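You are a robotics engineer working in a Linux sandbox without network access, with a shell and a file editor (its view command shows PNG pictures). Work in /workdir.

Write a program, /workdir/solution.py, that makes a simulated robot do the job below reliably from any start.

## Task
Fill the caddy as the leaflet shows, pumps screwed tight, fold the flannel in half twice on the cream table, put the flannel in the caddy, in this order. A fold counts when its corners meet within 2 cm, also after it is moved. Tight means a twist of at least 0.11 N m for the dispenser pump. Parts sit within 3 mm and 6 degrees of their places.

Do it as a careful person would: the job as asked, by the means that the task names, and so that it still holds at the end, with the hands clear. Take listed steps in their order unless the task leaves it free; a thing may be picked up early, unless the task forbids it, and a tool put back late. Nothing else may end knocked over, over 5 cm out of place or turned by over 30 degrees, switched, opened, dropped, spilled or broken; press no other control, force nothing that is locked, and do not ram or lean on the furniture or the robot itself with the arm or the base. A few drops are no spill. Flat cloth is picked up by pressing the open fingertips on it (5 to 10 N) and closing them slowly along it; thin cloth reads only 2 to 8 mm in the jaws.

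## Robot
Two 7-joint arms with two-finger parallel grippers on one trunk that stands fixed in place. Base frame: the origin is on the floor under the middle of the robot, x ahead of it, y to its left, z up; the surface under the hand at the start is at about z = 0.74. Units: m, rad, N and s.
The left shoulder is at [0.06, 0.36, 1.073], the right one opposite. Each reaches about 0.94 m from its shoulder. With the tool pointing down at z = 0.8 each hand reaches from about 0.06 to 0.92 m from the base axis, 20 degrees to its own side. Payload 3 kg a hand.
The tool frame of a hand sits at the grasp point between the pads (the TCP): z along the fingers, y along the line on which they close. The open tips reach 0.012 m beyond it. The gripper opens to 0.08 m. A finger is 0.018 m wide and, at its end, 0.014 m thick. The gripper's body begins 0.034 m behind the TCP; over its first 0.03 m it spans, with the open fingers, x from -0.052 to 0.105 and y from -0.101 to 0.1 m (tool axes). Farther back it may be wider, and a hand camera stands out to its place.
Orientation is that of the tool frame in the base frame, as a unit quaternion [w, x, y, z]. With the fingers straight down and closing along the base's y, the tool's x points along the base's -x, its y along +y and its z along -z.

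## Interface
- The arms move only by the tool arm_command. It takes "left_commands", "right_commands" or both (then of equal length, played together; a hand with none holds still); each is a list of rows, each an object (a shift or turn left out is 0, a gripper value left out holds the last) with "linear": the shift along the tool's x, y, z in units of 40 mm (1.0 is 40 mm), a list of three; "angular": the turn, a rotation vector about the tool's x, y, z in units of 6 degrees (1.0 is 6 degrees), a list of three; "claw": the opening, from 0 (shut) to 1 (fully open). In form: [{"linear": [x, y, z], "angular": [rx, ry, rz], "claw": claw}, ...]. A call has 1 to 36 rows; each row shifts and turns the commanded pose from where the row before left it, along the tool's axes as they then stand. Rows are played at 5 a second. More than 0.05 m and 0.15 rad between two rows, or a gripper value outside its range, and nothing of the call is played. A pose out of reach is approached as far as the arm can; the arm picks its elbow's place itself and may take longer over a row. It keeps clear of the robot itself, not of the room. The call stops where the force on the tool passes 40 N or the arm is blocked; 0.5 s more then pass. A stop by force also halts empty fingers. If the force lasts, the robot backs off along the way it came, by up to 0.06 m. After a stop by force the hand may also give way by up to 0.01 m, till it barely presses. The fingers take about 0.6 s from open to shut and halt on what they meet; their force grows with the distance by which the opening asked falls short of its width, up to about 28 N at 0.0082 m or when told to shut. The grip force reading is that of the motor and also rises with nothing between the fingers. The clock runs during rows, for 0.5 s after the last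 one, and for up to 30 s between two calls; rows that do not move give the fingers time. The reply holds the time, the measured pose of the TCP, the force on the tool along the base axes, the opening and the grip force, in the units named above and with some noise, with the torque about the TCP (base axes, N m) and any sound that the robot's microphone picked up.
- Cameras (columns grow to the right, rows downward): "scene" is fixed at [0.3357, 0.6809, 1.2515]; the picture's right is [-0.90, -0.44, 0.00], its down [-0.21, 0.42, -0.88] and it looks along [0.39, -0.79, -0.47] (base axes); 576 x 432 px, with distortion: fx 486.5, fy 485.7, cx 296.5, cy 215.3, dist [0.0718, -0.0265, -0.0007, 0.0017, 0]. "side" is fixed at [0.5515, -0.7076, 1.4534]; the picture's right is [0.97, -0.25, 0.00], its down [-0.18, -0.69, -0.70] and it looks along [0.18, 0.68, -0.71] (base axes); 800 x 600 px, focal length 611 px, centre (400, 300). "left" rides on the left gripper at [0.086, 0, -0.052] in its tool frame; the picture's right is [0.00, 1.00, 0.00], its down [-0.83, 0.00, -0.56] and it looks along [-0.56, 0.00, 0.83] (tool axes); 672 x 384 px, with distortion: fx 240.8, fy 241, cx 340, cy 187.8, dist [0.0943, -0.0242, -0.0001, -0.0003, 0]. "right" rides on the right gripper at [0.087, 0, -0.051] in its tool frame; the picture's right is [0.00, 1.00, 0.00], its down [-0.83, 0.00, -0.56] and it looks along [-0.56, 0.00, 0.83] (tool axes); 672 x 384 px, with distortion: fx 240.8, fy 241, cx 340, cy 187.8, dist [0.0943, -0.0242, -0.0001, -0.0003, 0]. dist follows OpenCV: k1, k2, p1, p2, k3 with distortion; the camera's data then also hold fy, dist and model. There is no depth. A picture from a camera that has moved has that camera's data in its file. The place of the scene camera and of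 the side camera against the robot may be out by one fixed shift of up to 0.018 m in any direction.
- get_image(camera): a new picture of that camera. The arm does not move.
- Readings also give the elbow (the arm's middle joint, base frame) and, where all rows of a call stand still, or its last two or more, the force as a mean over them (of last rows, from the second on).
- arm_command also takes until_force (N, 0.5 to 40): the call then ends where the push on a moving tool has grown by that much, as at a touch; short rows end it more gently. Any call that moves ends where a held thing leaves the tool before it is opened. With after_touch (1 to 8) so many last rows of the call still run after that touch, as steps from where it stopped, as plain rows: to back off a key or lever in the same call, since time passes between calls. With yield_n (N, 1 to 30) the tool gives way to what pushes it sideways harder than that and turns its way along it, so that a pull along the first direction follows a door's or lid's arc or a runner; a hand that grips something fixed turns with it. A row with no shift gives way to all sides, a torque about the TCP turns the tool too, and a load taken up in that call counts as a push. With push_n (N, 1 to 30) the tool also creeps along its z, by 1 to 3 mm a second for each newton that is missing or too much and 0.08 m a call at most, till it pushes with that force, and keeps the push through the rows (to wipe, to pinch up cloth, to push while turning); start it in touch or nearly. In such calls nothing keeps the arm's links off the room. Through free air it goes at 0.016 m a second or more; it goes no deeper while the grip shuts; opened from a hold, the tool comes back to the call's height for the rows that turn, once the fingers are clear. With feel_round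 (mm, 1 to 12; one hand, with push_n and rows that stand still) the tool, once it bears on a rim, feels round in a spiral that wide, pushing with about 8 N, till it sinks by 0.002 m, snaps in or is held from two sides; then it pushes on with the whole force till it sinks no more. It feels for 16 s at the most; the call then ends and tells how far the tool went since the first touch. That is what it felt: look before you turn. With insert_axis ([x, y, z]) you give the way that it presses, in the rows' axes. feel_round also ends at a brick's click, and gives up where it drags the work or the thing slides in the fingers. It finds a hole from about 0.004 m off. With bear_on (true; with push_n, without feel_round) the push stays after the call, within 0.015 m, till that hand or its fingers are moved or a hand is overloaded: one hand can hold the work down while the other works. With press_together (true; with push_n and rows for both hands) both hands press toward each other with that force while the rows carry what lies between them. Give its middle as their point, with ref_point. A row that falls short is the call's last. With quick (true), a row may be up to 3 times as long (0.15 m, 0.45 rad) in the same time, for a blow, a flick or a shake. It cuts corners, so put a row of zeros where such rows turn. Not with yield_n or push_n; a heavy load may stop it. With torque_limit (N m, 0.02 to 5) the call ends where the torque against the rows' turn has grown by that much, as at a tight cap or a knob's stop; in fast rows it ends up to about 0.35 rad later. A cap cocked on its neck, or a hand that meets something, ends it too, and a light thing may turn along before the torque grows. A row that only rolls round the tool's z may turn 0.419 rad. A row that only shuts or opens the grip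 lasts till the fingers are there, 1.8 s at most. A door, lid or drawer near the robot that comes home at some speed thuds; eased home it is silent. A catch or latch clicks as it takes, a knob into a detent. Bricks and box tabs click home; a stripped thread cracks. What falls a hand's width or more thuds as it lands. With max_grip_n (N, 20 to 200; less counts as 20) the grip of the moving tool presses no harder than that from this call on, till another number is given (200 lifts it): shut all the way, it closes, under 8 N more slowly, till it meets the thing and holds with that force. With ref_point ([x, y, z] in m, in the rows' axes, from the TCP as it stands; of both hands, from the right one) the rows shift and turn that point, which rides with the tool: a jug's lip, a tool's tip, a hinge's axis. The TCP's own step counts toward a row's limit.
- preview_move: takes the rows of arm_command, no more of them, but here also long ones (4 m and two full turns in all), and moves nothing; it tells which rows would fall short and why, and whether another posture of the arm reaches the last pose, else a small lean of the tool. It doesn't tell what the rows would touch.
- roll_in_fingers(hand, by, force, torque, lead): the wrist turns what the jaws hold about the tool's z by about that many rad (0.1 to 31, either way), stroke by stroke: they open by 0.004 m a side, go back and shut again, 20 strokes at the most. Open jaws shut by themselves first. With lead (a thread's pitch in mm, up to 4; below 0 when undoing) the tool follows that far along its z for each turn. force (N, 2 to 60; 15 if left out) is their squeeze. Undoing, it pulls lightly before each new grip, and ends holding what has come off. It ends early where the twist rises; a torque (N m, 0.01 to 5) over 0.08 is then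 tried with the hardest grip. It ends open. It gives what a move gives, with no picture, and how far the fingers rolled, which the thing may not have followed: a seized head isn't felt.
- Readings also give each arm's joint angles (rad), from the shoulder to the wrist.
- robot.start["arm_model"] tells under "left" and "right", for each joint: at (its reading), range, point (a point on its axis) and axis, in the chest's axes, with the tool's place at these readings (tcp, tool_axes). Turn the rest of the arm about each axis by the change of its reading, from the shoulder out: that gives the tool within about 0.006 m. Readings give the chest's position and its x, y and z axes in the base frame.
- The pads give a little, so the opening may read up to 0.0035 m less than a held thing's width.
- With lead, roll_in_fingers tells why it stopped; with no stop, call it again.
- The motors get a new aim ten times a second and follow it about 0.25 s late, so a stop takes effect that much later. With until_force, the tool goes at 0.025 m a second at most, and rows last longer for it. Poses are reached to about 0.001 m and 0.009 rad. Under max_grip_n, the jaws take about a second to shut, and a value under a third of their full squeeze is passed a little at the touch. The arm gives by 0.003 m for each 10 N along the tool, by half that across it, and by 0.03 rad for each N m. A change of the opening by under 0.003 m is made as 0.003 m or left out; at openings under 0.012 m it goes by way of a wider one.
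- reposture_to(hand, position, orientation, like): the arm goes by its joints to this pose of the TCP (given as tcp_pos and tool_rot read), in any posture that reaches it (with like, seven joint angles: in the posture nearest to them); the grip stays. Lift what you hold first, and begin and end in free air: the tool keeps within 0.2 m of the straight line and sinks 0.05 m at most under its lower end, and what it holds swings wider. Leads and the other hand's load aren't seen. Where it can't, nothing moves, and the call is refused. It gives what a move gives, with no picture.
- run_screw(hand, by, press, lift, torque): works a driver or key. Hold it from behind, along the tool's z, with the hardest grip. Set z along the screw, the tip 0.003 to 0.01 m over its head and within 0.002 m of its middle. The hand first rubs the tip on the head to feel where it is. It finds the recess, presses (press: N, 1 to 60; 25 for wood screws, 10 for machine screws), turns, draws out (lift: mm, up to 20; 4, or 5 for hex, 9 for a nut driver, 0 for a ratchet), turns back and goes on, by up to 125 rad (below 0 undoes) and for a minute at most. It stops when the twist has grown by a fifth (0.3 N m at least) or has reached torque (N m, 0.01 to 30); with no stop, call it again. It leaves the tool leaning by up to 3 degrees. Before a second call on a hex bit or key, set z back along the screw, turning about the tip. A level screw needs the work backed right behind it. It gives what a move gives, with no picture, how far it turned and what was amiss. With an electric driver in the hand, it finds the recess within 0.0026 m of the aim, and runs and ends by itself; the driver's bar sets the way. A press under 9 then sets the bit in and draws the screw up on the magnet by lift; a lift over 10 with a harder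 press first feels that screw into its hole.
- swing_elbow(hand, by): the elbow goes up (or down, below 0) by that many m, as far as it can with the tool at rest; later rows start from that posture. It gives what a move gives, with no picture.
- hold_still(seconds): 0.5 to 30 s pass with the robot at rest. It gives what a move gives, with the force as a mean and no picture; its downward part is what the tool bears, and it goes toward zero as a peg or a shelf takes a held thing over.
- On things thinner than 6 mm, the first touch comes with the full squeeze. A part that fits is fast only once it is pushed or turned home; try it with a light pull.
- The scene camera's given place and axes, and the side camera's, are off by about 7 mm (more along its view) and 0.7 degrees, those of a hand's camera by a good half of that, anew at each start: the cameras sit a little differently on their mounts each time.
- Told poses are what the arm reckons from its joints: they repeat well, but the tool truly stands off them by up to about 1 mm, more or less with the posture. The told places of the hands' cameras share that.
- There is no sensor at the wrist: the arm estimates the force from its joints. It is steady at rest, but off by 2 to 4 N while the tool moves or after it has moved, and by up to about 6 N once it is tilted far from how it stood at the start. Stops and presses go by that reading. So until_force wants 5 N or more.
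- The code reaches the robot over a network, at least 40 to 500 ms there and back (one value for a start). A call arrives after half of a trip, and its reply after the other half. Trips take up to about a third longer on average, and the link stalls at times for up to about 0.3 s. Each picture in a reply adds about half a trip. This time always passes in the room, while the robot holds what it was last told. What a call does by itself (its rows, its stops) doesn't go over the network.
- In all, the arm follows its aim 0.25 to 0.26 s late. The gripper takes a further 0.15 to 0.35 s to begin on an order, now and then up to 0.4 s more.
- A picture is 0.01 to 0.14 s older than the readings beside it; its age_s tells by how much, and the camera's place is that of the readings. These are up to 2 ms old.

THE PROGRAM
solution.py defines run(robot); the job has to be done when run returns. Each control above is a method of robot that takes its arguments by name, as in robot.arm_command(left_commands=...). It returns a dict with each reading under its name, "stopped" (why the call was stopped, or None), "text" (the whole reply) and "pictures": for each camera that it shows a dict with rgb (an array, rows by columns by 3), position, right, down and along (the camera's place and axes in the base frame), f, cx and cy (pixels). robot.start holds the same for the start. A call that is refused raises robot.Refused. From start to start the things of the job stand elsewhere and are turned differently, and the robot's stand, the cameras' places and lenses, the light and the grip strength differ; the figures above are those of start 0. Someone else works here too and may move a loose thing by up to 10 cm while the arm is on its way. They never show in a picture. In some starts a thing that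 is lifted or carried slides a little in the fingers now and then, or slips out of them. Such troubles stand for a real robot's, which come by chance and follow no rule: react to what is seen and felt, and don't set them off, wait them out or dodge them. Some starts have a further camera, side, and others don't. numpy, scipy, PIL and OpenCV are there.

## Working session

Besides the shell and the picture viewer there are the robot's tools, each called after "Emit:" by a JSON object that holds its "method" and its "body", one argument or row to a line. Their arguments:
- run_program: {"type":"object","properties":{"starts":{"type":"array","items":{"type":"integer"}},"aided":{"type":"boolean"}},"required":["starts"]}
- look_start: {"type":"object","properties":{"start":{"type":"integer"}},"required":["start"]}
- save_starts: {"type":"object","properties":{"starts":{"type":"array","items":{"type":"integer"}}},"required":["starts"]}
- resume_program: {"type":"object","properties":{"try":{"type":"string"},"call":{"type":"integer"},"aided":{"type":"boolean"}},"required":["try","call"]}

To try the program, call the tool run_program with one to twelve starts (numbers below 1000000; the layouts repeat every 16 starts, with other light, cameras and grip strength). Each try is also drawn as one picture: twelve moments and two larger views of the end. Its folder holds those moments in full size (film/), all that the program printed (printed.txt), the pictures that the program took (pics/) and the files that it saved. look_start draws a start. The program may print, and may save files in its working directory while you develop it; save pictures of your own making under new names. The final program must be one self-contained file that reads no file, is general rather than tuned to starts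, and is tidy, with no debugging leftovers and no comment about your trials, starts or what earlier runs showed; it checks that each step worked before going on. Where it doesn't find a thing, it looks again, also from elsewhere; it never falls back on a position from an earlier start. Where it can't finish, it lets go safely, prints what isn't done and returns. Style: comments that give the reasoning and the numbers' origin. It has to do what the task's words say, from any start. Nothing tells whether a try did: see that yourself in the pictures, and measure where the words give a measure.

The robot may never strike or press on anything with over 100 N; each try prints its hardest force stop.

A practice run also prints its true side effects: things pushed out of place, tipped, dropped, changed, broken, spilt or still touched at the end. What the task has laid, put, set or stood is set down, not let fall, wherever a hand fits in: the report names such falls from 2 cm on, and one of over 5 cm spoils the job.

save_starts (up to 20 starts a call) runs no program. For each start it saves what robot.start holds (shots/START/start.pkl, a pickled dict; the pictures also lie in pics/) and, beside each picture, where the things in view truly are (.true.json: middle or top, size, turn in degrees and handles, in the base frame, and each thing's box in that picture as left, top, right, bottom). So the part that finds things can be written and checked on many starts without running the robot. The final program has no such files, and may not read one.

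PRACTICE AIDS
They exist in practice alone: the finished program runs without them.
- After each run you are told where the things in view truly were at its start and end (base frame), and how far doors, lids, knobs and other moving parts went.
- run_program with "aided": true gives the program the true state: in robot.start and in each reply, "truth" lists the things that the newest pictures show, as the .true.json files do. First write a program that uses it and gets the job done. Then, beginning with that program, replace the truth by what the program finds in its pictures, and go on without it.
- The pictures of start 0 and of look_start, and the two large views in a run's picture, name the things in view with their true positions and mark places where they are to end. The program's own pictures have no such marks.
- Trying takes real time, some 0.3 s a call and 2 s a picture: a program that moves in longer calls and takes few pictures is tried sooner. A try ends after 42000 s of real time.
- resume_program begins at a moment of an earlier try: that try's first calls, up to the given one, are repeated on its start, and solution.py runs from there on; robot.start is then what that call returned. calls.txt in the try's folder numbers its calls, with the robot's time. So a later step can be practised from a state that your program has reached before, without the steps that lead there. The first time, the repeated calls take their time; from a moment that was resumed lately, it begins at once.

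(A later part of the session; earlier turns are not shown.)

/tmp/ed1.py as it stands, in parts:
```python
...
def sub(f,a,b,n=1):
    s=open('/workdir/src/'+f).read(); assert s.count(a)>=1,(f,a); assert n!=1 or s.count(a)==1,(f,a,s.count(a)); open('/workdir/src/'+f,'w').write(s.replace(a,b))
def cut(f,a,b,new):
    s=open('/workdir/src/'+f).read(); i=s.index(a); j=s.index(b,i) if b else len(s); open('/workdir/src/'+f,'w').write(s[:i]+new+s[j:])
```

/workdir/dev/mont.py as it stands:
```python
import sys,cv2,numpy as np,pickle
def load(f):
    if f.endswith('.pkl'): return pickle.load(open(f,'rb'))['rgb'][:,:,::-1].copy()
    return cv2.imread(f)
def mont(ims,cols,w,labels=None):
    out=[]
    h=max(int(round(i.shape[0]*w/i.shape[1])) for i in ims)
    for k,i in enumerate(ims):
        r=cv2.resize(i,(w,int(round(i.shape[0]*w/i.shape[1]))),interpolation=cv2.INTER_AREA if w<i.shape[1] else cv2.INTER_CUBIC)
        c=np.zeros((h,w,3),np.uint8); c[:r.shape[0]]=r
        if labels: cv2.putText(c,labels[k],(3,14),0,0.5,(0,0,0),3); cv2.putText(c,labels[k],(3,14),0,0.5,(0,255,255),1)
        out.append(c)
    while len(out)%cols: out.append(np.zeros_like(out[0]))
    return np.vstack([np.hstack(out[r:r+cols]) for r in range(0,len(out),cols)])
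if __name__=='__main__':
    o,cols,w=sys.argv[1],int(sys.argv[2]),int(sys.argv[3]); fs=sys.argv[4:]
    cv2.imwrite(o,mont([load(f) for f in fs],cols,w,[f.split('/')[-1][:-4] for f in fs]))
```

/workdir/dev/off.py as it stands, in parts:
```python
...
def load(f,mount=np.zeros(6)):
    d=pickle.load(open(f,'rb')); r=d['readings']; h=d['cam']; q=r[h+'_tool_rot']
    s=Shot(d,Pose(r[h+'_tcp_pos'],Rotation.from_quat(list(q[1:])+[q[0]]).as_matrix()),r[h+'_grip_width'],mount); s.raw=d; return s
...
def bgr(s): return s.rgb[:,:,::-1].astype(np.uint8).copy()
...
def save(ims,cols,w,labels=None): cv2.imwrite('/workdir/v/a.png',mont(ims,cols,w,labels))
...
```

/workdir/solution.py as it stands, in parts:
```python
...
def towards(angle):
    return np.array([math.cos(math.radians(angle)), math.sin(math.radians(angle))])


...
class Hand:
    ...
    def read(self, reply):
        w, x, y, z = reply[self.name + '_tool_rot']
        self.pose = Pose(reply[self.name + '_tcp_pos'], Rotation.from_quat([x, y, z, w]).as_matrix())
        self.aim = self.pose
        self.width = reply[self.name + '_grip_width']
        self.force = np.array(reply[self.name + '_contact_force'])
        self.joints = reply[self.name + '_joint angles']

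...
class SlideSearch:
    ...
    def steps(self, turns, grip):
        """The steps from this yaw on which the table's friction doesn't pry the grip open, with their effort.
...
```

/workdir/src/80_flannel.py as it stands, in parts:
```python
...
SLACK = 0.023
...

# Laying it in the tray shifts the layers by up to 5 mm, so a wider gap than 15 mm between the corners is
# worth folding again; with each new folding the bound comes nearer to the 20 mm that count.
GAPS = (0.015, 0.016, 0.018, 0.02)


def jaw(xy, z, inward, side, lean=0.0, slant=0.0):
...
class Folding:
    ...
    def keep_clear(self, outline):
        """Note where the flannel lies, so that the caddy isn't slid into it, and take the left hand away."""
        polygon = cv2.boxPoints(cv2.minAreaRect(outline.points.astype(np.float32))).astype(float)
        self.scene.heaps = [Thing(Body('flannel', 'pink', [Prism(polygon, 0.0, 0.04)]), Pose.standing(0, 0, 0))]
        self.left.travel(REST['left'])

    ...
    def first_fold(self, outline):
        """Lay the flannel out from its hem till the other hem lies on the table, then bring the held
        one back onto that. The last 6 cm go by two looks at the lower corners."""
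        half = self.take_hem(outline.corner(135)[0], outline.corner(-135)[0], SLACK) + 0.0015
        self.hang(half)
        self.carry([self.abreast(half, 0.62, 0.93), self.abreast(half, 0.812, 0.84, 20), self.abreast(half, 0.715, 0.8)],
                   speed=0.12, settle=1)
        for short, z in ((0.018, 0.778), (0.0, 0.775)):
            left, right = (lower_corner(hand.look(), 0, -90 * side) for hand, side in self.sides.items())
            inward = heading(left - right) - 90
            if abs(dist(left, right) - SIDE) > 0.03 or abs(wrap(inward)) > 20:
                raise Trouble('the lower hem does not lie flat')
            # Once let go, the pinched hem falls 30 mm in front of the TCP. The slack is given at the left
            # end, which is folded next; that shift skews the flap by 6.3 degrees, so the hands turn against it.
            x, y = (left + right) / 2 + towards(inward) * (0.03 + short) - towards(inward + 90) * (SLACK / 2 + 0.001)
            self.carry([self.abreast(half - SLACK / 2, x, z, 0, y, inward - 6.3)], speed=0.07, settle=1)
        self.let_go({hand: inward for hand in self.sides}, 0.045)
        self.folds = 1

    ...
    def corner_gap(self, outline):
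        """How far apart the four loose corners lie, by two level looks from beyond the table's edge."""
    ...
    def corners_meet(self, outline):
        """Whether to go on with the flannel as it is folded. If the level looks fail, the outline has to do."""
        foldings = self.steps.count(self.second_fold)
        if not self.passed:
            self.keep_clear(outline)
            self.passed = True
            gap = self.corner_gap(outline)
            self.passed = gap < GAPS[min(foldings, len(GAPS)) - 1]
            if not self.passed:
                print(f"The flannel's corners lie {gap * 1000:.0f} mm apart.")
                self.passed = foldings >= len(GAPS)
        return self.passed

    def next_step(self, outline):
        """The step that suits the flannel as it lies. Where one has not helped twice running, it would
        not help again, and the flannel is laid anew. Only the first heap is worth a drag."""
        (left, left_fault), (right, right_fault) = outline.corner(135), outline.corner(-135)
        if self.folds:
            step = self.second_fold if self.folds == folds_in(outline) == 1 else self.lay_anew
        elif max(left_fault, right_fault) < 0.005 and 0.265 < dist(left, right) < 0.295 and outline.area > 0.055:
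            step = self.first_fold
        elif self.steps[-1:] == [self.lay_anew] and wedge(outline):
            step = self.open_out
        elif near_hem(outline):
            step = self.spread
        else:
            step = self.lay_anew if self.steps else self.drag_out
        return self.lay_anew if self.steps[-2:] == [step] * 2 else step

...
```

```bash
cd /workdir; grep -v " shot \|^  fit\|^  jaws\|descend" runs/047_start299/log.txt | sed -n '/DONE make_room/,$p' | grep -v "^   cloth\|lower corner\|gaps" | cut -c1-190; cat dev/lv2.py; cat dev/lv.py
```

```text
DONE make_room #135 t=444
over0 cloth [[0.864, 0.297, 0.744], [0.808, 0.173, 0.743], [0.818, 0.22, 0.769], [0.692, 0.39, 0.743]] open 0.31 top 0.798 #137 t=446.6
DONE drag_out #145 t=465
over0 cloth [[0.614, 0.255, 0.743], [0.783, 0.284, 0.743], [0.757, 0.212, 0.759], [0.65, -0.003, 0.743]] open 0.46 top 0.789 #147 t=468.9
  pinched 1 [0.004, 0.0047] #155 t=480
DONE spread #158 t=490
over0 cloth [[0.892, 0.269, 0.748], [0.616, 0.269, 0.743], [0.63, -0.01, 0.743], [0.901, 0.002, 0.751]] open 1.0 top 0.751 #160 t=494.8
  pinched 1 [0.004, 0.004] #168 t=508
DONE first_fold #177 t=524
over1 cloth [[0.612, 0.268, 0.743], [0.614, 0.243, 0.749], [0.593, -0.002, 0.746], [0.599, -0.009, 0.743]] open 0.5 top 0.767 #179 t=527.8
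  pinched 2 [0.0065] #186 t=539
DONE second_fold #191 t=547
over2 cloth [[0.596, 0.0, 0.763], [0.603, -0.004, 0.755], [0.593, 0.001, 0.748], [0.599, -0.002, 0.743]] open 0.26 top 0.782 #193 t=549.2
CORNER n54 [0.592, -0.0007] -5.0
fold cloth [[0.596, 0.0, 0.763], [0.603, -0.004, 0.755], [0.593, 0.001, 0.748], [0.599, -0.002, 0.743]] open 0.26 top 0.782 #200 t=564.2
DONE lay_anew #209 t=590
over0 cloth [[0.656, 0.006, 0.772], [0.668, 0.248, 0.758], [0.708, 0.363, 0.743], [0.634, 0.233, 0.748]] open 0.42 top 0.773 #211 t=592.9
  pinched 1 [0.0127] #222 t=614
DONE open_out #225 t=627
over0 cloth [[0.835, -0.003, 0.749], [0.831, 0.26, 0.754], [0.741, 0.327, 0.746], [0.798, 0.245, 0.755]] open 0.34 top 0.778 #227 t=630.9
DONE lay_anew #236 t=662
over0 cloth [[0.708, 0.374, 0.743], [0.645, 0.186, 0.752], [0.642, 0.03, 0.743], [0.693, 0.299, 0.757]] open 0.43 top 0.768 #238 t=664.9
  pinched 1 [0.0056] #249 t=685
DONE open_out #252 t=695
over0 cloth [[0.687, 0.3, 0.743], [0.78, 0.183, 0.748], [0.826, -0.033, 0.745], [0.618, 0.03, 0.747]] open 0.83 top 0.769 #254 t=699.5
  pinched 1 [0.0031, 0.004] #262 t=712
DONE first_fold #271 t=727
over1 cloth [[0.641, 0.244, 0.762], [0.619, 0.271, 0.743], [0.586, -0.004, 0.743], [0.589, 0.001, 0.749]] open 0.53 top 0.776 #273 t=731.3
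  pinched 2 [0.0068] #280 t=742
DONE second_fold #285 t=750
over2 cloth [[0.6, 0.0, 0.761], [0.578, 0.01, 0.754], [0.584, 0.0, 0.743], [0.586, 0.006, 0.749]] open 0.28 top 0.782 #287 t=752.5
CORNER n74 [0.5772, 0.0087] -10.3
fold cloth [[0.6, 0.0, 0.761], [0.578, 0.01, 0.754], [0.584, 0.0, 0.743], [0.586, 0.006, 0.749]] open 0.28 top 0.782 #294 t=766.7
#303 t=786.1 stopped in row 5 (left hand): the held thing left the tool; the commanded pose is now the measured one
DONE lay_anew #308 t=803
over0 cloth [[0.554, 0.172, 0.745], [0.69, -0.025, 0.746], [0.576, 0.217, 0.751], [0.754, 0.357, 0.748]] open 0.53 top 0.769 #310 t=806.0
#326 t=838.6 stopped in row 5 (left hand): the force on the tool changed by as much as was asked; the commanded pose now lies on the row's line, as far along as the tool got
  pinched 1 [0.004] #333 t=852
DONE open_out #336 t=863
DONE put_down #336 t=863
over0 cloth [[0.634, 0.057, 0.745], [0.838, 0.022, 0.757], [0.799, 0.293, 0.75], [0.674, 0.333, 0.745]] open 0.8 top 0.767 #338 t=867.1
  pinched 1 [0.004, 0.004] #346 t=879
DONE first_fold #355 t=895
over1 cloth [[0.606, -0.003, 0.75], [0.603, -0.007, 0.743], [0.611, 0.271, 0.743], [0.61, 0.242, 0.749]] open 0.52 top 0.768 #357 t=899.0
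  pinched 2 [0.0065] #364 t=909
DONE second_fold #369 t=918
over2 cloth [[0.603, 0.003, 0.749], [0.602, 0.001, 0.743], [0.596, 0.007, 0.762], [0.604, 0.001, 0.755]] open 0.27 top 0.783 #371 t=919.8
CORNER n90 [0.5971, 0.001] -3.7
fold cloth [[0.603, 0.003, 0.749], [0.602, 0.001, 0.743], [0.596, 0.007, 0.762], [0.604, 0.001, 0.755]] open 0.27 top 0.783 #378 t=933.9
DONE put_back #379 t=935
over2 cloth [[0.603, 0.003, 0.749], [0.602, 0.001, 0.743], [0.596, 0.007, 0.762], [0.604, 0.001, 0.755]] open 0.27 top 0.783 #381 t=938.7
  near edge [0.5991 0.0562]
  edge cloth [[0.603, 0.003, 0.749], [0.602, 0.001, 0.743], [0.596, 0.007, 0.762], [0.604, 0.001, 0.755]] open 0.27 top 0.783 #386 t=948.0
DONE slide_to_brink 0.08 #392 t=963
  near edge [0.5155 0.0529]
  edge cloth [[0.529, -0.003, 0.736], [0.534, -0.005, 0.727], [0.518, 0.001, 0.753], [0.527, -0.004, 0.747]] open 0.27 top 0.781 #394 t=969.2
DONE clamp 20 0.0093 #399 t=981
DONE back_off 0.0363 #404 t=996
DONE stow 0.0363 #404 t=996
end cloth [[0.739, -0.364, 0.755], [0.737, -0.362, 0.749], [0.73, -0.354, 0.766], [0.741, -0.366, 0.761]] open 0.28 top 0.781 #407 t=1000.8
from lv import *
for name,corner,t,shots,cream in cases(sys.argv[1:]):
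    if len(shots)<2: continue
    V=[layer_ends(s,corner,cream) for s in shots]
    c=np.array([np.linalg.solve(*map(np.array,zip(*pl))) for pl in zip(*V)])
    e=((c-c[0])-(t[:,:2]-t[0,:2]))*1000
    per=[[round(1000*(n@p[:2]-o)) for (n,o),p in zip(v,t)] for v in V]
    G=lambda c:1000*max(dist(a[:2],b[:2]) for a in c for b in c)
    print(name,'true %.0f est %.0f'%(G(t),G(c)),e[1:].round().astype(int).tolist(),per)
from off import *
import re
CELL=0.0005
def rect(shot,corner,cream):
    sight=unit(corner-shot.camera.xy); out=np.array([sight[1],-sight[0]])
    ss,zs=np.arange(-0.04,0.025,CELL),np.arange(TABLE-0.004,TABLE+0.045,CELL)
    P=np.concatenate([np.broadcast_to(corner+ss[:,None]*out,(len(zs),len(ss),2)),np.broadcast_to(zs[:,None,None],(len(zs),len(ss),1))],-1)
    return sample(shot.rgb,shot.project(P)),ss,zs,out
def cases(bs):
    for b in bs:
        for d in runs(b):
            L=open(d+'/log.txt').read()
            if not os.path.exists(d+'/mounts.pkl'): continue
            M=pickle.load(open(d+'/mounts.pkl','rb'))
            for tag,c,truth in re.findall(r'CORNER (\w+) (\[.*?\]).*\nfold cloth (\[\[.*\]\])',L):
                fs=sorted(glob.glob(f'{d}/shot_{tag}_*.pkl'))
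                if not fs: continue
                first=[f for f in sorted(glob.glob(d+'/shot_0*.pkl')) if pickle.load(open(f,'rb'))['cam']=='right'][0]; cream=load(first).cream
                t=np.array(eval(truth)); t=t[np.argsort(t[:,2])]
                yield d[14:].replace('_start','.')+tag,np.array(eval(c)),t,[load(f,M['right']) for f in fs],cream
if __name__=='__main__':
    ims=[];lab=[]
    for name,corner,t,shots,cream in cases(sys.argv[1:]):
        for s in shots:
            im,ss,zs,out=rect(s,corner,cream)
            logs=np.log((cv2.GaussianBlur(im,(0,0),0.8)+4)/(cream*(im.mean(-1,keepdims=True)+4)/cream.mean()))
            red,blue=logs[...,0]-logs[...,1],logs[...,2]-logs[...,1]; hue=np.degrees(np.arctan2(blue,red))
            m=(red>0.12)&(hue>-35)&(hue<50)
            v=cv2.resize(im[:,:,::-1].astype(np.uint8),None,fx=2,fy=2); mm=cv2.resize(m.astype(np.uint8),None,fx=2,fy=2)>0; v[mm&~grown(mm,-1)]=(0,255,255)
            for p in t:
                uv=s.project(p); ray=unit(p-s.camera.p); sight=at(unit(corner-s.camera.xy),0); q=s.camera.p+ray*((at(corner,0)-s.camera.p)@sight)/(ray@sight)
                cv2.circle(v,(int(((q[:2]-corner)@out-ss[0])/CELL*2),int((q[2]-zs[0])/CELL*2)),2,(255,255,0),-1)
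            ims.append(v[::-1].copy()); lab.append(name)
    save(ims,5,330,lab)
```

```bash
cd /workdir; grep -n "SLACK\|inward - [0-9]\.[0-9]\|back \* 0.04" src_034/80_flannel.py src_040/80_flannel.py | cut -c1-200; for s in 288 291 297 290 299; do echo == $s; grep -A1 "lower corner\|^over0 cloth\|^over1 cloth" runs/047_start$s/log.txt | grep -v "shot\|gaps\|^--" | cut -c1-150 | awk '/^over0/{o=$0;next} /lower corner/{if(o){print o; o=""}; n++; l=$0; getline; if(n%5==1||n%5==0)print l, $0; else print l; next} {print}' ; done
```

```text
src_034/80_flannel.py:13:SLACK = 0.019
src_034/80_flannel.py:243:        half = self.take_hem(outline.corner(135)[0], outline.corner(-135)[0], SLACK) + 0.0015
src_034/80_flannel.py:254:            x, y = (left + right) / 2 + towards(inward) * (0.032 + short) - towards(inward + 90) * (SLACK / 2 + 0.004)
src_034/80_flannel.py:255:            self.carry([self.abreast(half - SLACK / 2, x, z, 0, y, inward - 3.5)], speed=0.07, settle=1)
src_034/80_flannel.py:277:        self.carry([over(middle + back * 0.045, 0.835), over(middle - back * 0.005, 0.84),
src_034/80_flannel.py:282:        self.carry([over(right + back * 0.044 - ahead * 0.002, 0.785)], speed=0.06, settle=1)
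src_040/80_flannel.py:13:SLACK = 0.026
src_040/80_flannel.py:243:        half = self.take_hem(outline.corner(135)[0], outline.corner(-135)[0], SLACK) + 0.0015
src_040/80_flannel.py:254:            x, y = (left + right) / 2 + towards(inward) * (0.03 + short) - towards(inward + 90) * SLACK / 2
src_040/80_flannel.py:255:            self.carry([self.abreast(half - SLACK / 2, x, z, 0, y, inward - 5.5)], speed=0.07, settle=1)
src_040/80_flannel.py:277:        self.carry([over(middle + back * 0.045, 0.835), over(middle - back * 0.005, 0.84),
src_040/80_flannel.py:282:        self.carry([over(right + back * 0.044 - ahead * 0.002, 0.785)], speed=0.06, settle=1)
== 288
over0 cloth [[0.889, 0.267, 0.75], [0.613, 0.253, 0.743], [0.641, -0.025, 0.743], [0.913, 0.0, 0.748]] open 1.0 top 0.75 #148 t=481.1
  lower corner [0.6078 0.2653]    cloth [[0.611, 0.268, 0.743], [0.713, 0.273, 0.788], [0.714, -0.004, 0.79], [0.612, -0.007, 0.743]] open 0.61 top 0.805 #159 t=503.0
  lower corner [ 0.6071 -0.0033]
  lower corner [0.6115 0.2675]
  lower corner [ 0.6088 -0.0057]
over1 cloth [[0.613, 0.268, 0.743], [0.614, 0.243, 0.749], [0.606, -0.006, 0.749], [0.606, -0.009, 0.743]] open 0.51 top 0.767 #167 t=514.2
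  lower corner [ 0.6049 -0.0037]    cloth [[0.617, 0.076, 0.793], [0.617, 0.043, 0.813], [0.606, 0.001, 0.749], [0.605, -0.001, 0.743]] open 0.26 top 0.813 #176 t=528.7
== 291
over0 cloth [[0.892, 0.269, 0.748], [0.616, 0.266, 0.743], [0.63, -0.014, 0.743], [0.903, 0.001, 0.748]] open 1.0 top 0.749 #171 t=536.7
  lower corner [0.614 0.27 ]    cloth [[0.615, 0.268, 0.743], [0.714, 0.272, 0.789], [0.715, -0.006, 0.79], [0.615, -0.006, 0.743]] open 0.6 top 0.805 #182 t=558.9
  lower corner [ 0.6098 -0.0032]
  lower corner [0.6179 0.2718]
  lower corner [ 0.6102 -0.0064]
over1 cloth [[0.617, 0.269, 0.743], [0.619, 0.245, 0.749], [0.605, -0.007, 0.748], [0.608, -0.008, 0.743]] open 0.52 top 0.768 #190 t=570.7
  lower corner [ 0.6059 -0.007 ]    cloth [[0.618, 0.08, 0.79], [0.615, 0.05, 0.812], [0.604, 0.001, 0.748], [0.607, 0.0, 0.743]] open 0.26 top 0.814 #199 t=586.2
== 297
over0 cloth [[0.812, 0.261, 0.751], [0.635, 0.265, 0.743], [0.648, -0.014, 0.743], [0.856, -0.006, 0.752]] open 0.82 top 0.764 #148 t=480.2
  lower corner [0.6065 0.2682]    cloth [[0.611, 0.27, 0.743], [0.713, 0.273, 0.789], [0.714, -0.005, 0.789], [0.612, -0.004, 0.743]] open 0.62 top 0.804 #159 t=502.9
  lower corner [ 0.609  -0.0024]
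  lower corner [0.6093 0.2701]
  lower corner [ 0.6085 -0.0031]
over1 cloth [[0.612, 0.271, 0.743], [0.611, 0.248, 0.75], [0.602, -0.004, 0.747], [0.608, -0.006, 0.743]] open 0.51 top 0.768 #167 t=514.1
  lower corner [ 0.6051 -0.0063]    cloth [[0.611, 0.076, 0.785], [0.605, 0.044, 0.813], [0.602, 0.002, 0.747], [0.608, 0.001, 0.743]] open 0.26 top 0.817 #176 t=529.1
== 290
over0 cloth [[0.826, 0.269, 0.763], [0.639, 0.276, 0.743], [0.642, -0.004, 0.743], [0.843, 0.002, 0.758]] open 0.85 top 0.764 #170 t=591.8
  lower corner [0.6087 0.271 ]    cloth [[0.611, 0.272, 0.743], [0.714, 0.273, 0.791], [0.713, -0.004, 0.789], [0.609, -0.001, 0.746]] open 0.62 top 0.805 #181 t=616.8
  lower corner [0.6061 0.0005]
  lower corner [0.6114 0.272 ]
  lower corner [0.6059 0.    ]
over1 cloth [[0.612, 0.273, 0.743], [0.615, 0.249, 0.75], [0.598, -0.001, 0.747], [0.603, -0.004, 0.743]] open 0.51 top 0.765 #189 t=630.4
  lower corner [0.6042 0.0018]    cloth [[0.612, 0.086, 0.787], [0.613, 0.057, 0.813], [0.599, 0.007, 0.747], [0.603, 0.005, 0.743]] open 0.26 top 0.813 #198 t=647.0
over0 cloth [[0.856, 0.006, 0.767], [0.664, 0.045, 0.745], [0.688, 0.322, 0.743], [0.799, 0.259, 0.748]] open 0.77 top 0.767 #237 t=757.2
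  lower corner [0.6104 0.2715]    cloth [[0.608, -0.001, 0.747], [0.715, 0.008, 0.813], [0.715, 0.264, 0.817], [0.613, 0.273, 0.743]] open 0.63 top 0.817 #248 t=783.5
  lower corner [0.6056 0.0001]
  lower corner [0.6133 0.2724]
  lower corner [ 0.591  -0.0004]
over1 cloth [[0.559, 0.002, 0.746], [0.577, 0.002, 0.751], [0.624, 0.251, 0.756], [0.614, 0.273, 0.743]] open 0.54 top 0.764 #256 t=797.3
  lower corner [0.56   0.0162]    cloth [[0.56, 0.01, 0.746], [0.577, 0.01, 0.751], [0.583, 0.049, 0.799], [0.595, 0.092, 0.785]] open 0.29 top 0.822 #265 t=814.2
over0 cloth [[0.614, 0.159, 0.746], [0.839, -0.005, 0.743], [0.737, 0.232, 0.748], [0.785, 0.367, 0.743]] open 0.71 top 0.768 #378 t=1115.1
  lower corner [0.615  0.2797]    cloth [[0.714, 0.002, 0.79], [0.613, 0.005, 0.748], [0.62, 0.283, 0.743], [0.714, 0.263, 0.792]] open 0.62 top 0.809 #389 t=1141.7
  lower corner [0.611  0.0071]
  lower corner [0.6167 0.2799]
  lower corner [0.6104 0.0064]
over1 cloth [[0.605, 0.012, 0.752], [0.607, 0.004, 0.744], [0.62, 0.283, 0.743], [0.623, 0.246, 0.749]] open 0.52 top 0.768 #397 t=1155.4
  lower corner [0.6079 0.0132]    cloth [[0.605, 0.021, 0.752], [0.607, 0.013, 0.744], [0.62, 0.103, 0.785], [0.613, 0.067, 0.799]] open 0.27 top 0.825 #406 t=1172.2
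over0 cloth [[0.864, 0.006, 0.743], [0.862, 0.251, 0.775], [0.637, 0.274, 0.743], [0.664, -0.003, 0.743]] open 0.81 top 0.777 #480 t=1374.1
  lower corner [0.6156 0.2712]    cloth [[0.61, -0.005, 0.743], [0.615, 0.271, 0.749], [0.715, 0.27, 0.79], [0.714, 0.001, 0.788]] open 0.63 top 0.806 #491 t=1404.8
  lower corner [0.6014 0.0012]
  lower corner [0.6181 0.2716]
  lower corner [0.5968 0.0008]
over1 cloth [[0.577, -0.001, 0.743], [0.619, 0.272, 0.749], [0.622, 0.238, 0.749], [0.58, 0.008, 0.749]] open 0.52 top 0.769 #499 t=1418.4
  lower corner [0.5778 0.009 ]    cloth [[0.578, 0.008, 0.743], [0.607, 0.1, 0.788], [0.588, 0.063, 0.795], [0.581, 0.017, 0.749]] open 0.28 top 0.82 #508 t=1434.8
== 299
over0 cloth [[0.892, 0.269, 0.748], [0.616, 0.269, 0.743], [0.63, -0.01, 0.743], [0.901, 0.002, 0.751]] open 1.0 top 0.751 #160 t=494.8
  lower corner [0.6083 0.2676]    cloth [[0.61, 0.268, 0.743], [0.713, 0.272, 0.788], [0.713, -0.005, 0.789], [0.608, -0.007, 0.743]] open 0.64 top 0.804 #171 t=517.5
  lower corner [ 0.6022 -0.0035]
  lower corner [0.6119 0.2697]
  lower corner [ 0.6032 -0.0056]
over1 cloth [[0.612, 0.268, 0.743], [0.614, 0.243, 0.749], [0.593, -0.002, 0.746], [0.599, -0.009, 0.743]] open 0.5 top 0.767 #179 t=527.8
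  lower corner [ 0.597  -0.0055]    cloth [[0.607, 0.081, 0.788], [0.608, 0.047, 0.81], [0.594, 0.003, 0.746], [0.599, -0.002, 0.743]] open 0.26 top 0.813 #188 t=542.0
over0 cloth [[0.687, 0.3, 0.743], [0.78, 0.183, 0.748], [0.826, -0.033, 0.745], [0.618, 0.03, 0.747]] open 0.83 top 0.769 #254 t=699.5
  lower corner [0.6118 0.27  ]    cloth [[0.714, 0.271, 0.794], [0.615, 0.272, 0.743], [0.611, -0.005, 0.743], [0.714, -0.002, 0.79]] open 0.64 top 0.805 #265 t=721.0
  lower corner [ 0.6041 -0.0012]
  lower corner [0.6152 0.2703]
  lower corner [ 0.6007 -0.0018]
over1 cloth [[0.641, 0.244, 0.762], [0.619, 0.271, 0.743], [0.586, -0.004, 0.743], [0.589, 0.001, 0.749]] open 0.53 top 0.776 #273 t=731.3
  lower corner [0.5824 0.0005]    cloth [[0.611, 0.052, 0.802], [0.613, 0.086, 0.782], [0.585, 0.001, 0.743], [0.588, 0.006, 0.749]] open 0.28 top 0.823 #282 t=745.5
over0 cloth [[0.634, 0.057, 0.745], [0.838, 0.022, 0.757], [0.799, 0.293, 0.75], [0.674, 0.333, 0.745]] open 0.8 top 0.767 #338 t=867.1
  lower corner [0.6053 0.2676]    cloth [[0.713, -0.002, 0.789], [0.613, -0.006, 0.743], [0.61, 0.27, 0.743], [0.713, 0.273, 0.789]] open 0.62 top 0.804 #349 t=888.7
  lower corner [ 0.6076 -0.0029]
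  lower corner [0.6083 0.2697]
  lower corner [ 0.6078 -0.0039]
over1 cloth [[0.606, -0.003, 0.75], [0.603, -0.007, 0.743], [0.611, 0.271, 0.743], [0.61, 0.242, 0.749]] open 0.52 top 0.768 #357 t=899.0
  lower corner [ 0.6016 -0.0008]    cloth [[0.605, 0.005, 0.749], [0.603, 0.002, 0.743], [0.616, 0.08, 0.786], [0.612, 0.038, 0.802]] open 0.26 top 0.811 #366 t=912.7
```

```bash
cd /workdir; grep -n "shot\|lower corner \[\|^DONE" runs/047_start290/log.txt | sed -n '/#48[0-9] shot/,/#50[0-9] shot/p' | cut -c1-80 | head -24; grep "shot\|^DONE" runs/047_start299/log.txt | sed -n '/#25[0-9] shot/,/#27[0-9] shot/p' | cut -c1-80; grep "shot\|^DONE" runs/047_start288/log.txt | sed -n '/#148 shot/,/#167 shot/p' | cut -c1-80; cat /tmp/v11.py; sed -n 1,40p dev/off.py
```

```text
330:#480 shot 106 left
333:#482 shot 107 left
334:#483 shot 108 right
336:#491 shot 109 left
337:  lower corner [0.6156 0.2712]
339:#492 shot 110 right
340:  lower corner [0.6014 0.0012]
342:#494 shot 111 left
343:  lower corner [0.6181 0.2716]
345:#495 shot 112 right
346:  lower corner [0.5968 0.0008]
348:DONE first_fold #497 t=1414
349:#499 shot 113 left
352:#501 shot 114 left
#254 shot 064 left
#256 shot 065 left
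#257 shot 066 right
#265 shot 067 left
#266 shot 068 right
#268 shot 069 left
#269 shot 070 right
DONE first_fold #271 t=727
#273 shot 071 left
#148 shot 041 left
#150 shot 042 left
#151 shot 043 right
#159 shot 044 left
#160 shot 045 right
#162 shot 046 left
#163 shot 047 right
DONE first_fold #165 t=510
#167 shot 048 left
from off import *
fs=[f for d in runs(sys.argv[1]) for f in sorted(glob.glob(d+'/shot_%s.pkl'%sys.argv[2]))]
save([bgr(load(f))[::-1,::-1][140:250,200:420] for f in fs],4,420,[f[23:].replace('/shot_',' ')[:-4] for f in fs])
import sys,glob,pickle,os,time; sys.path.insert(0,'/workdir/dev')
for f in sorted(glob.glob('/workdir/src/[0-9]*.py')): exec(compile(open(f).read(),f,'exec'))
from mont import mont
np.set_printoptions(precision=2,suppress=True,linewidth=200)
def load(f,mount=np.zeros(6)):
    d=pickle.load(open(f,'rb')); r=d['readings']; h=d['cam']; q=r[h+'_tool_rot']
    s=Shot(d,Pose(r[h+'_tcp_pos'],Rotation.from_quat(list(q[1:])+[q[0]]).as_matrix()),r[h+'_grip_width'],mount); s.raw=d; return s
def runs(n): return sorted(glob.glob(f'/workdir/runs/{n}_start*'),key=lambda d:int(d.split('start')[1]))
def bgr(s): return s.rgb[:,:,::-1].astype(np.uint8).copy()
COL={'wood':(0,128,255),'pink':(180,105,255),'purple':(160,0,128),'blue':(255,0,0),'green':(0,200,0),'black':(0,0,0),'cream':(255,255,255)}
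def seg(s):
    im=np.full(s.size+(3,),128,np.uint8)
    for k,c in COL.items(): im[s.mask(k)]=c
    im[s.fingers]=bgr(s)[s.fingers]; return im
def save(ims,cols,w,labels=None): cv2.imwrite('/workdir/v/a.png',mont(ims,cols,w,labels))
MOUNTS=pickle.load(open('/workdir/dev/mounts.pkl','rb')) if os.path.exists('/workdir/dev/mounts.pkl') else {}
def cload(f):
    k=int(f.split('_start')[1].split('/')[0]); s=load(f)
    if k in MOUNTS: s.remount(MOUNTS[k][s.raw['cam']])
    return s
def draw(s,fits,scale=3,crop=None,pad=25,others=()):
    im=cv2.resize(bgr(s),None,fx=scale,fy=scale,interpolation=cv2.INTER_CUBIC); U=[]
    for body,pose in fits:
        loc,n,ch=edge_points(s,body,pose,others); uv=s.project(pose.points(loc)); U.append(s.project(pose.points(body.corners)))
        for u in uv: cv2.circle(im,tuple(np.round(((u+0.5)*scale-0.5)*4).astype(int)),4,(0,0,255),-1,cv2.LINE_AA,2)
    if crop:
        U=np.vstack(U); c=(U.min(0)+U.max(0))/2; r=np.ptp(U,axis=0).max()/2+pad; r=min(r,190); c=np.clip(c,r,np.array(s.size[::-1])-r)
        im=im[int((c[1]-r)*scale):int((c[1]+r)*scale),int((c[0]-r)*scale):int((c[0]+r)*scale)]
    return im
```

```bash
cd /workdir; cat > /tmp/v13.py <<'E'
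from off import *
ims=[];lab=[]
for a in sys.argv[3:]:
    d,ns=a.split(':')
    for n in ns.split(','):
        ims.append(bgr(load(f'runs/{d.replace(".","_start")}/shot_{int(n):03d}.pkl'))); lab.append(d+' '+n)
save(ims,int(sys.argv[1]),int(sys.argv[2]),lab)
E
./py /tmp/v13.py 4 450 047.288:41,46,47,48 047.290:106,111,112,113 047.299:64,69,70,71
```

```text
(no output)
```

View /workdir/v/a.png

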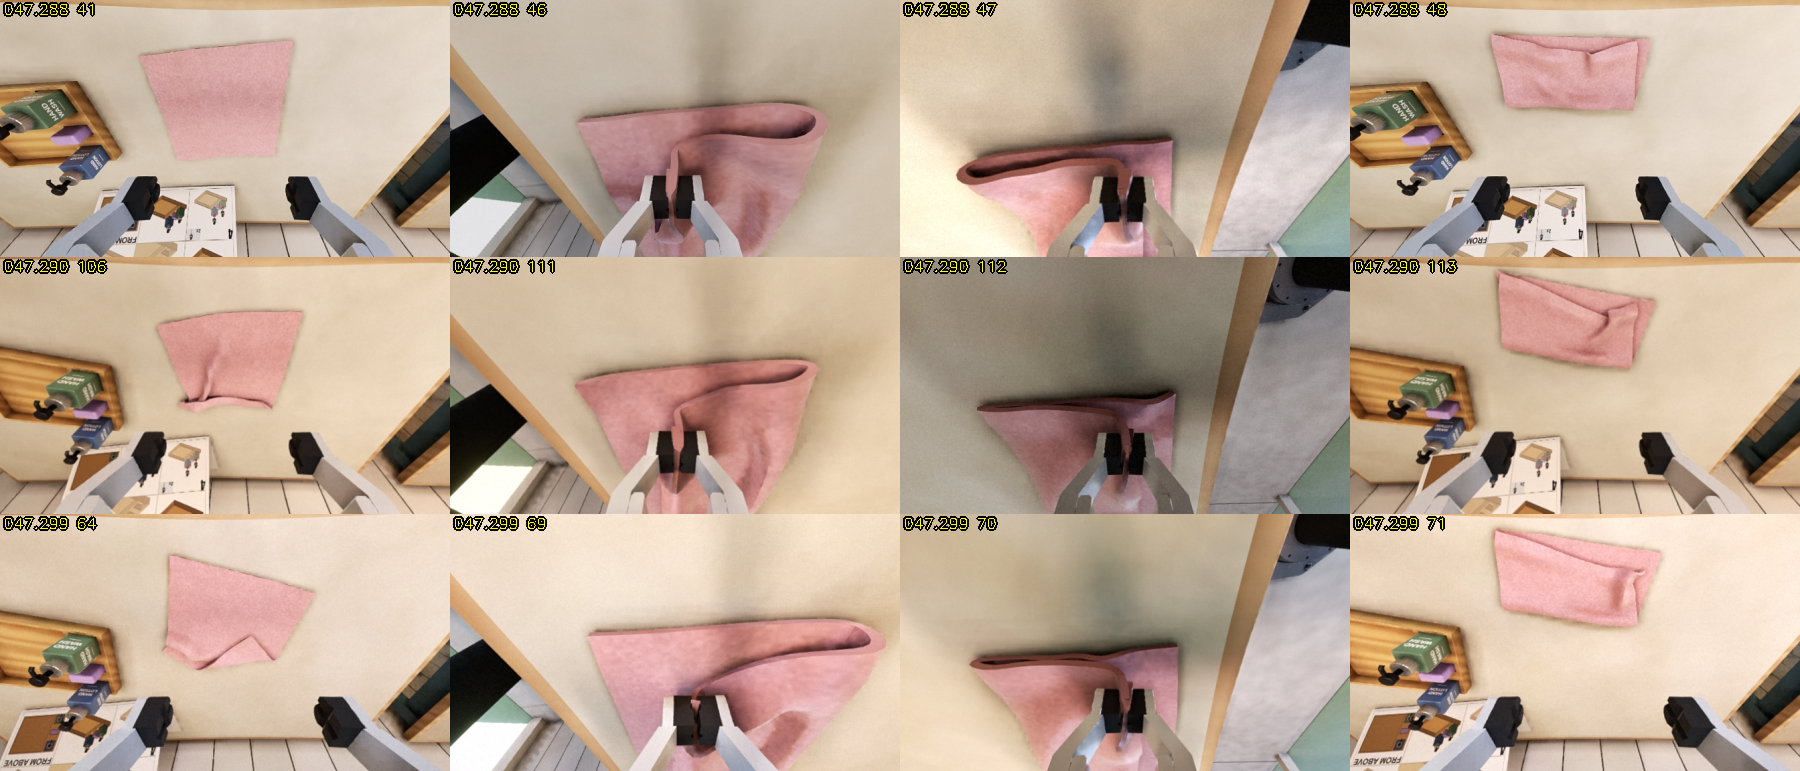

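```bash
cd /workdir; cp -r src src_047; python3 - <<'E'
exec(open('/tmp/ed1.py').read())
F='80_flannel.py'
sub(F,'''
# Laying it in the tray shifts the layers by up to 5 mm, so a wider gap than 15 mm between the corners is
# worth folding again; with each new folding the bound comes nearer to the 20 mm that count.
GAPS = (0.015, 0.016, 0.018, 0.02)
''','''# The corners have to meet within 20 mm, and laying the flannel in the tray shifts its layers by some
# 3 mm. With a wider gap than this it is shaken out and folded anew, so many times at the most.
GAP, FOLDINGS = 0.017, 5
''')
cut(F,'''        foldings = self.steps.count(self.second_fold)
''','''    def next_step''','''        if not self.passed:
            self.keep_clear(outline)
            self.passed = True
            gap = self.corner_gap(outline)
            if gap > GAP:
                self.passed = self.steps.count(self.second_fold) >= FOLDINGS
                print(f"{'Not done' if self.passed else 'Folding anew'}: the flannel's corners lie {gap * 1000:.0f} mm apart.")
        return self.passed

''')
sub(F,'that shift skews the flap by 6.3 degrees','that shift skews the flap by 5.8 degrees')
sub(F,'towards(inward) * (0.03 + short) - towards(inward + 90) * (SLACK / 2 + 0.001)','towards(inward) * (0.0295 + short) - towards(inward + 90) * (SLACK / 2 + 0.002)')
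sub(F,'inward - 6.3)','inward - 5.8)')
E
python3 dev/lint.py | grep -v "unused local"; cat src/[0-9]*.py dev/spy.py dev/r3.py > solution.py; python3 -m py_compile solution.py; grep -v " shot \|^  fit\|descend" runs/047_start292/log.txt | sed -n '/^survey/,/DONE put_in hand lotion/p' | cut -c1-170
```

```text
twice []
unused []
lines 2262 longest 127
survey
  caddy e=0.2,-0.3,0.0 y-0.0 tilt 0/0.0
  soap e=0.5,0.7,-0.0 y0.3 tilt 0/0.0
  hand wash e=0.6,-0.1,-0.0 y-0.2 tilt 0/0.0
  hand lotion e=0.7,0.6,-0.0 y-0.3 tilt 0/0.0
  pump holder e=0.2,-0.7,0.5 y-0.1 tilt 0/0.0
  pump e=0.3,0.5,0.5 y-4.0 tilt 0/0.0
  pump e=0.7,0.2,0.5 y-2.0 tilt 0/0.0
  #23 t=41
  mount q0.93 [-0.0017  0.0035 -0.0061 -0.0065  0.0024 -0.0112]
  ! slide the caddy is not where it was #33 t=66
DONE recover #38 t=72
move soap cost 86 w 0.024 op 0.048 pick [ 0.7055 -0.1563  0.793 ] -9 20 put -95 20 #38 t=72
  jaws [0.55, 0.58, 0.42] soap e=0.2,0.2,-0.5 y0.5 tilt 1/0.4 -> soap e=0.2,0.2,-0.5 y0.5 tilt 1/0.4
#47 t=90.4 stopped in row 9 (right hand): the force on the tool changed by as much as was asked; the commanded pose now lies on the row's line, as far along as the tool g
moved soap #47 t=90
DONE put_in soap #51 t=94
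move hand wash cost 37 w 0.046 op 0.070 pick [ 0.6336 -0.1811  0.818 ] -7 0 put -6 0 #51 t=94
#57 t=107.8 stopped in row 8 (right hand): the held thing left the tool; the commanded pose is now the measured one
  ! move_to the hand wash slipped out of the fingers #58 t=109
DONE recover #83 t=152
move hand wash cost 38 w 0.046 op 0.070 pick [ 0.6967 -0.2626  0.818 ] -17 0 put -6 0 #83 t=152
  jaws [0.64, 0.4, 0.47] hand wash e=0.2,0.3,-0.6 y-0.1 tilt 0/0.3 -> hand wash e=0.2,0.3,-0.6 y-0.1 tilt 0/0.3
#92 t=170.6 stopped in row 9 (right hand): the force on the tool changed by as much as was asked; the commanded pose now lies on the row's line, as far along as the tool 
moved hand wash #92 t=171
DONE put_in hand wash #96 t=174
DONE recover #107 t=200
slid True grip [0.127  0.     0.0255] -90 15 miss [ 0.002 -0.   ] 0 to [ 0.8286 -0.1109] -92 #107 t=200
DONE recover #118 t=221
slid True grip [ 0.    -0.095  0.024] 0 0 miss [-0.001  0.001] 0 to [ 0.6686 -0.1109] -92 #118 t=221
move hand lotion cost 35 w 0.046 op 0.070 pick [ 0.637  -0.2947  0.812 ] -20 0 put -29 0 #118 t=221
  jaws [0.74, 0.49, 0.49] hand lotion e=0.1,0.4,-0.0 y0.1 tilt 0/0.1 -> hand lotion e=0.1,0.4,-0.0 y0.1 tilt 0/0.1
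#127 t=238.2 stopped in row 9 (right hand): the force on the tool changed by as much as was asked; the commanded pose now lies on the row's line, as far along as the tool
moved hand lotion #127 t=238
DONE put_in hand lotion #131 t=242
```

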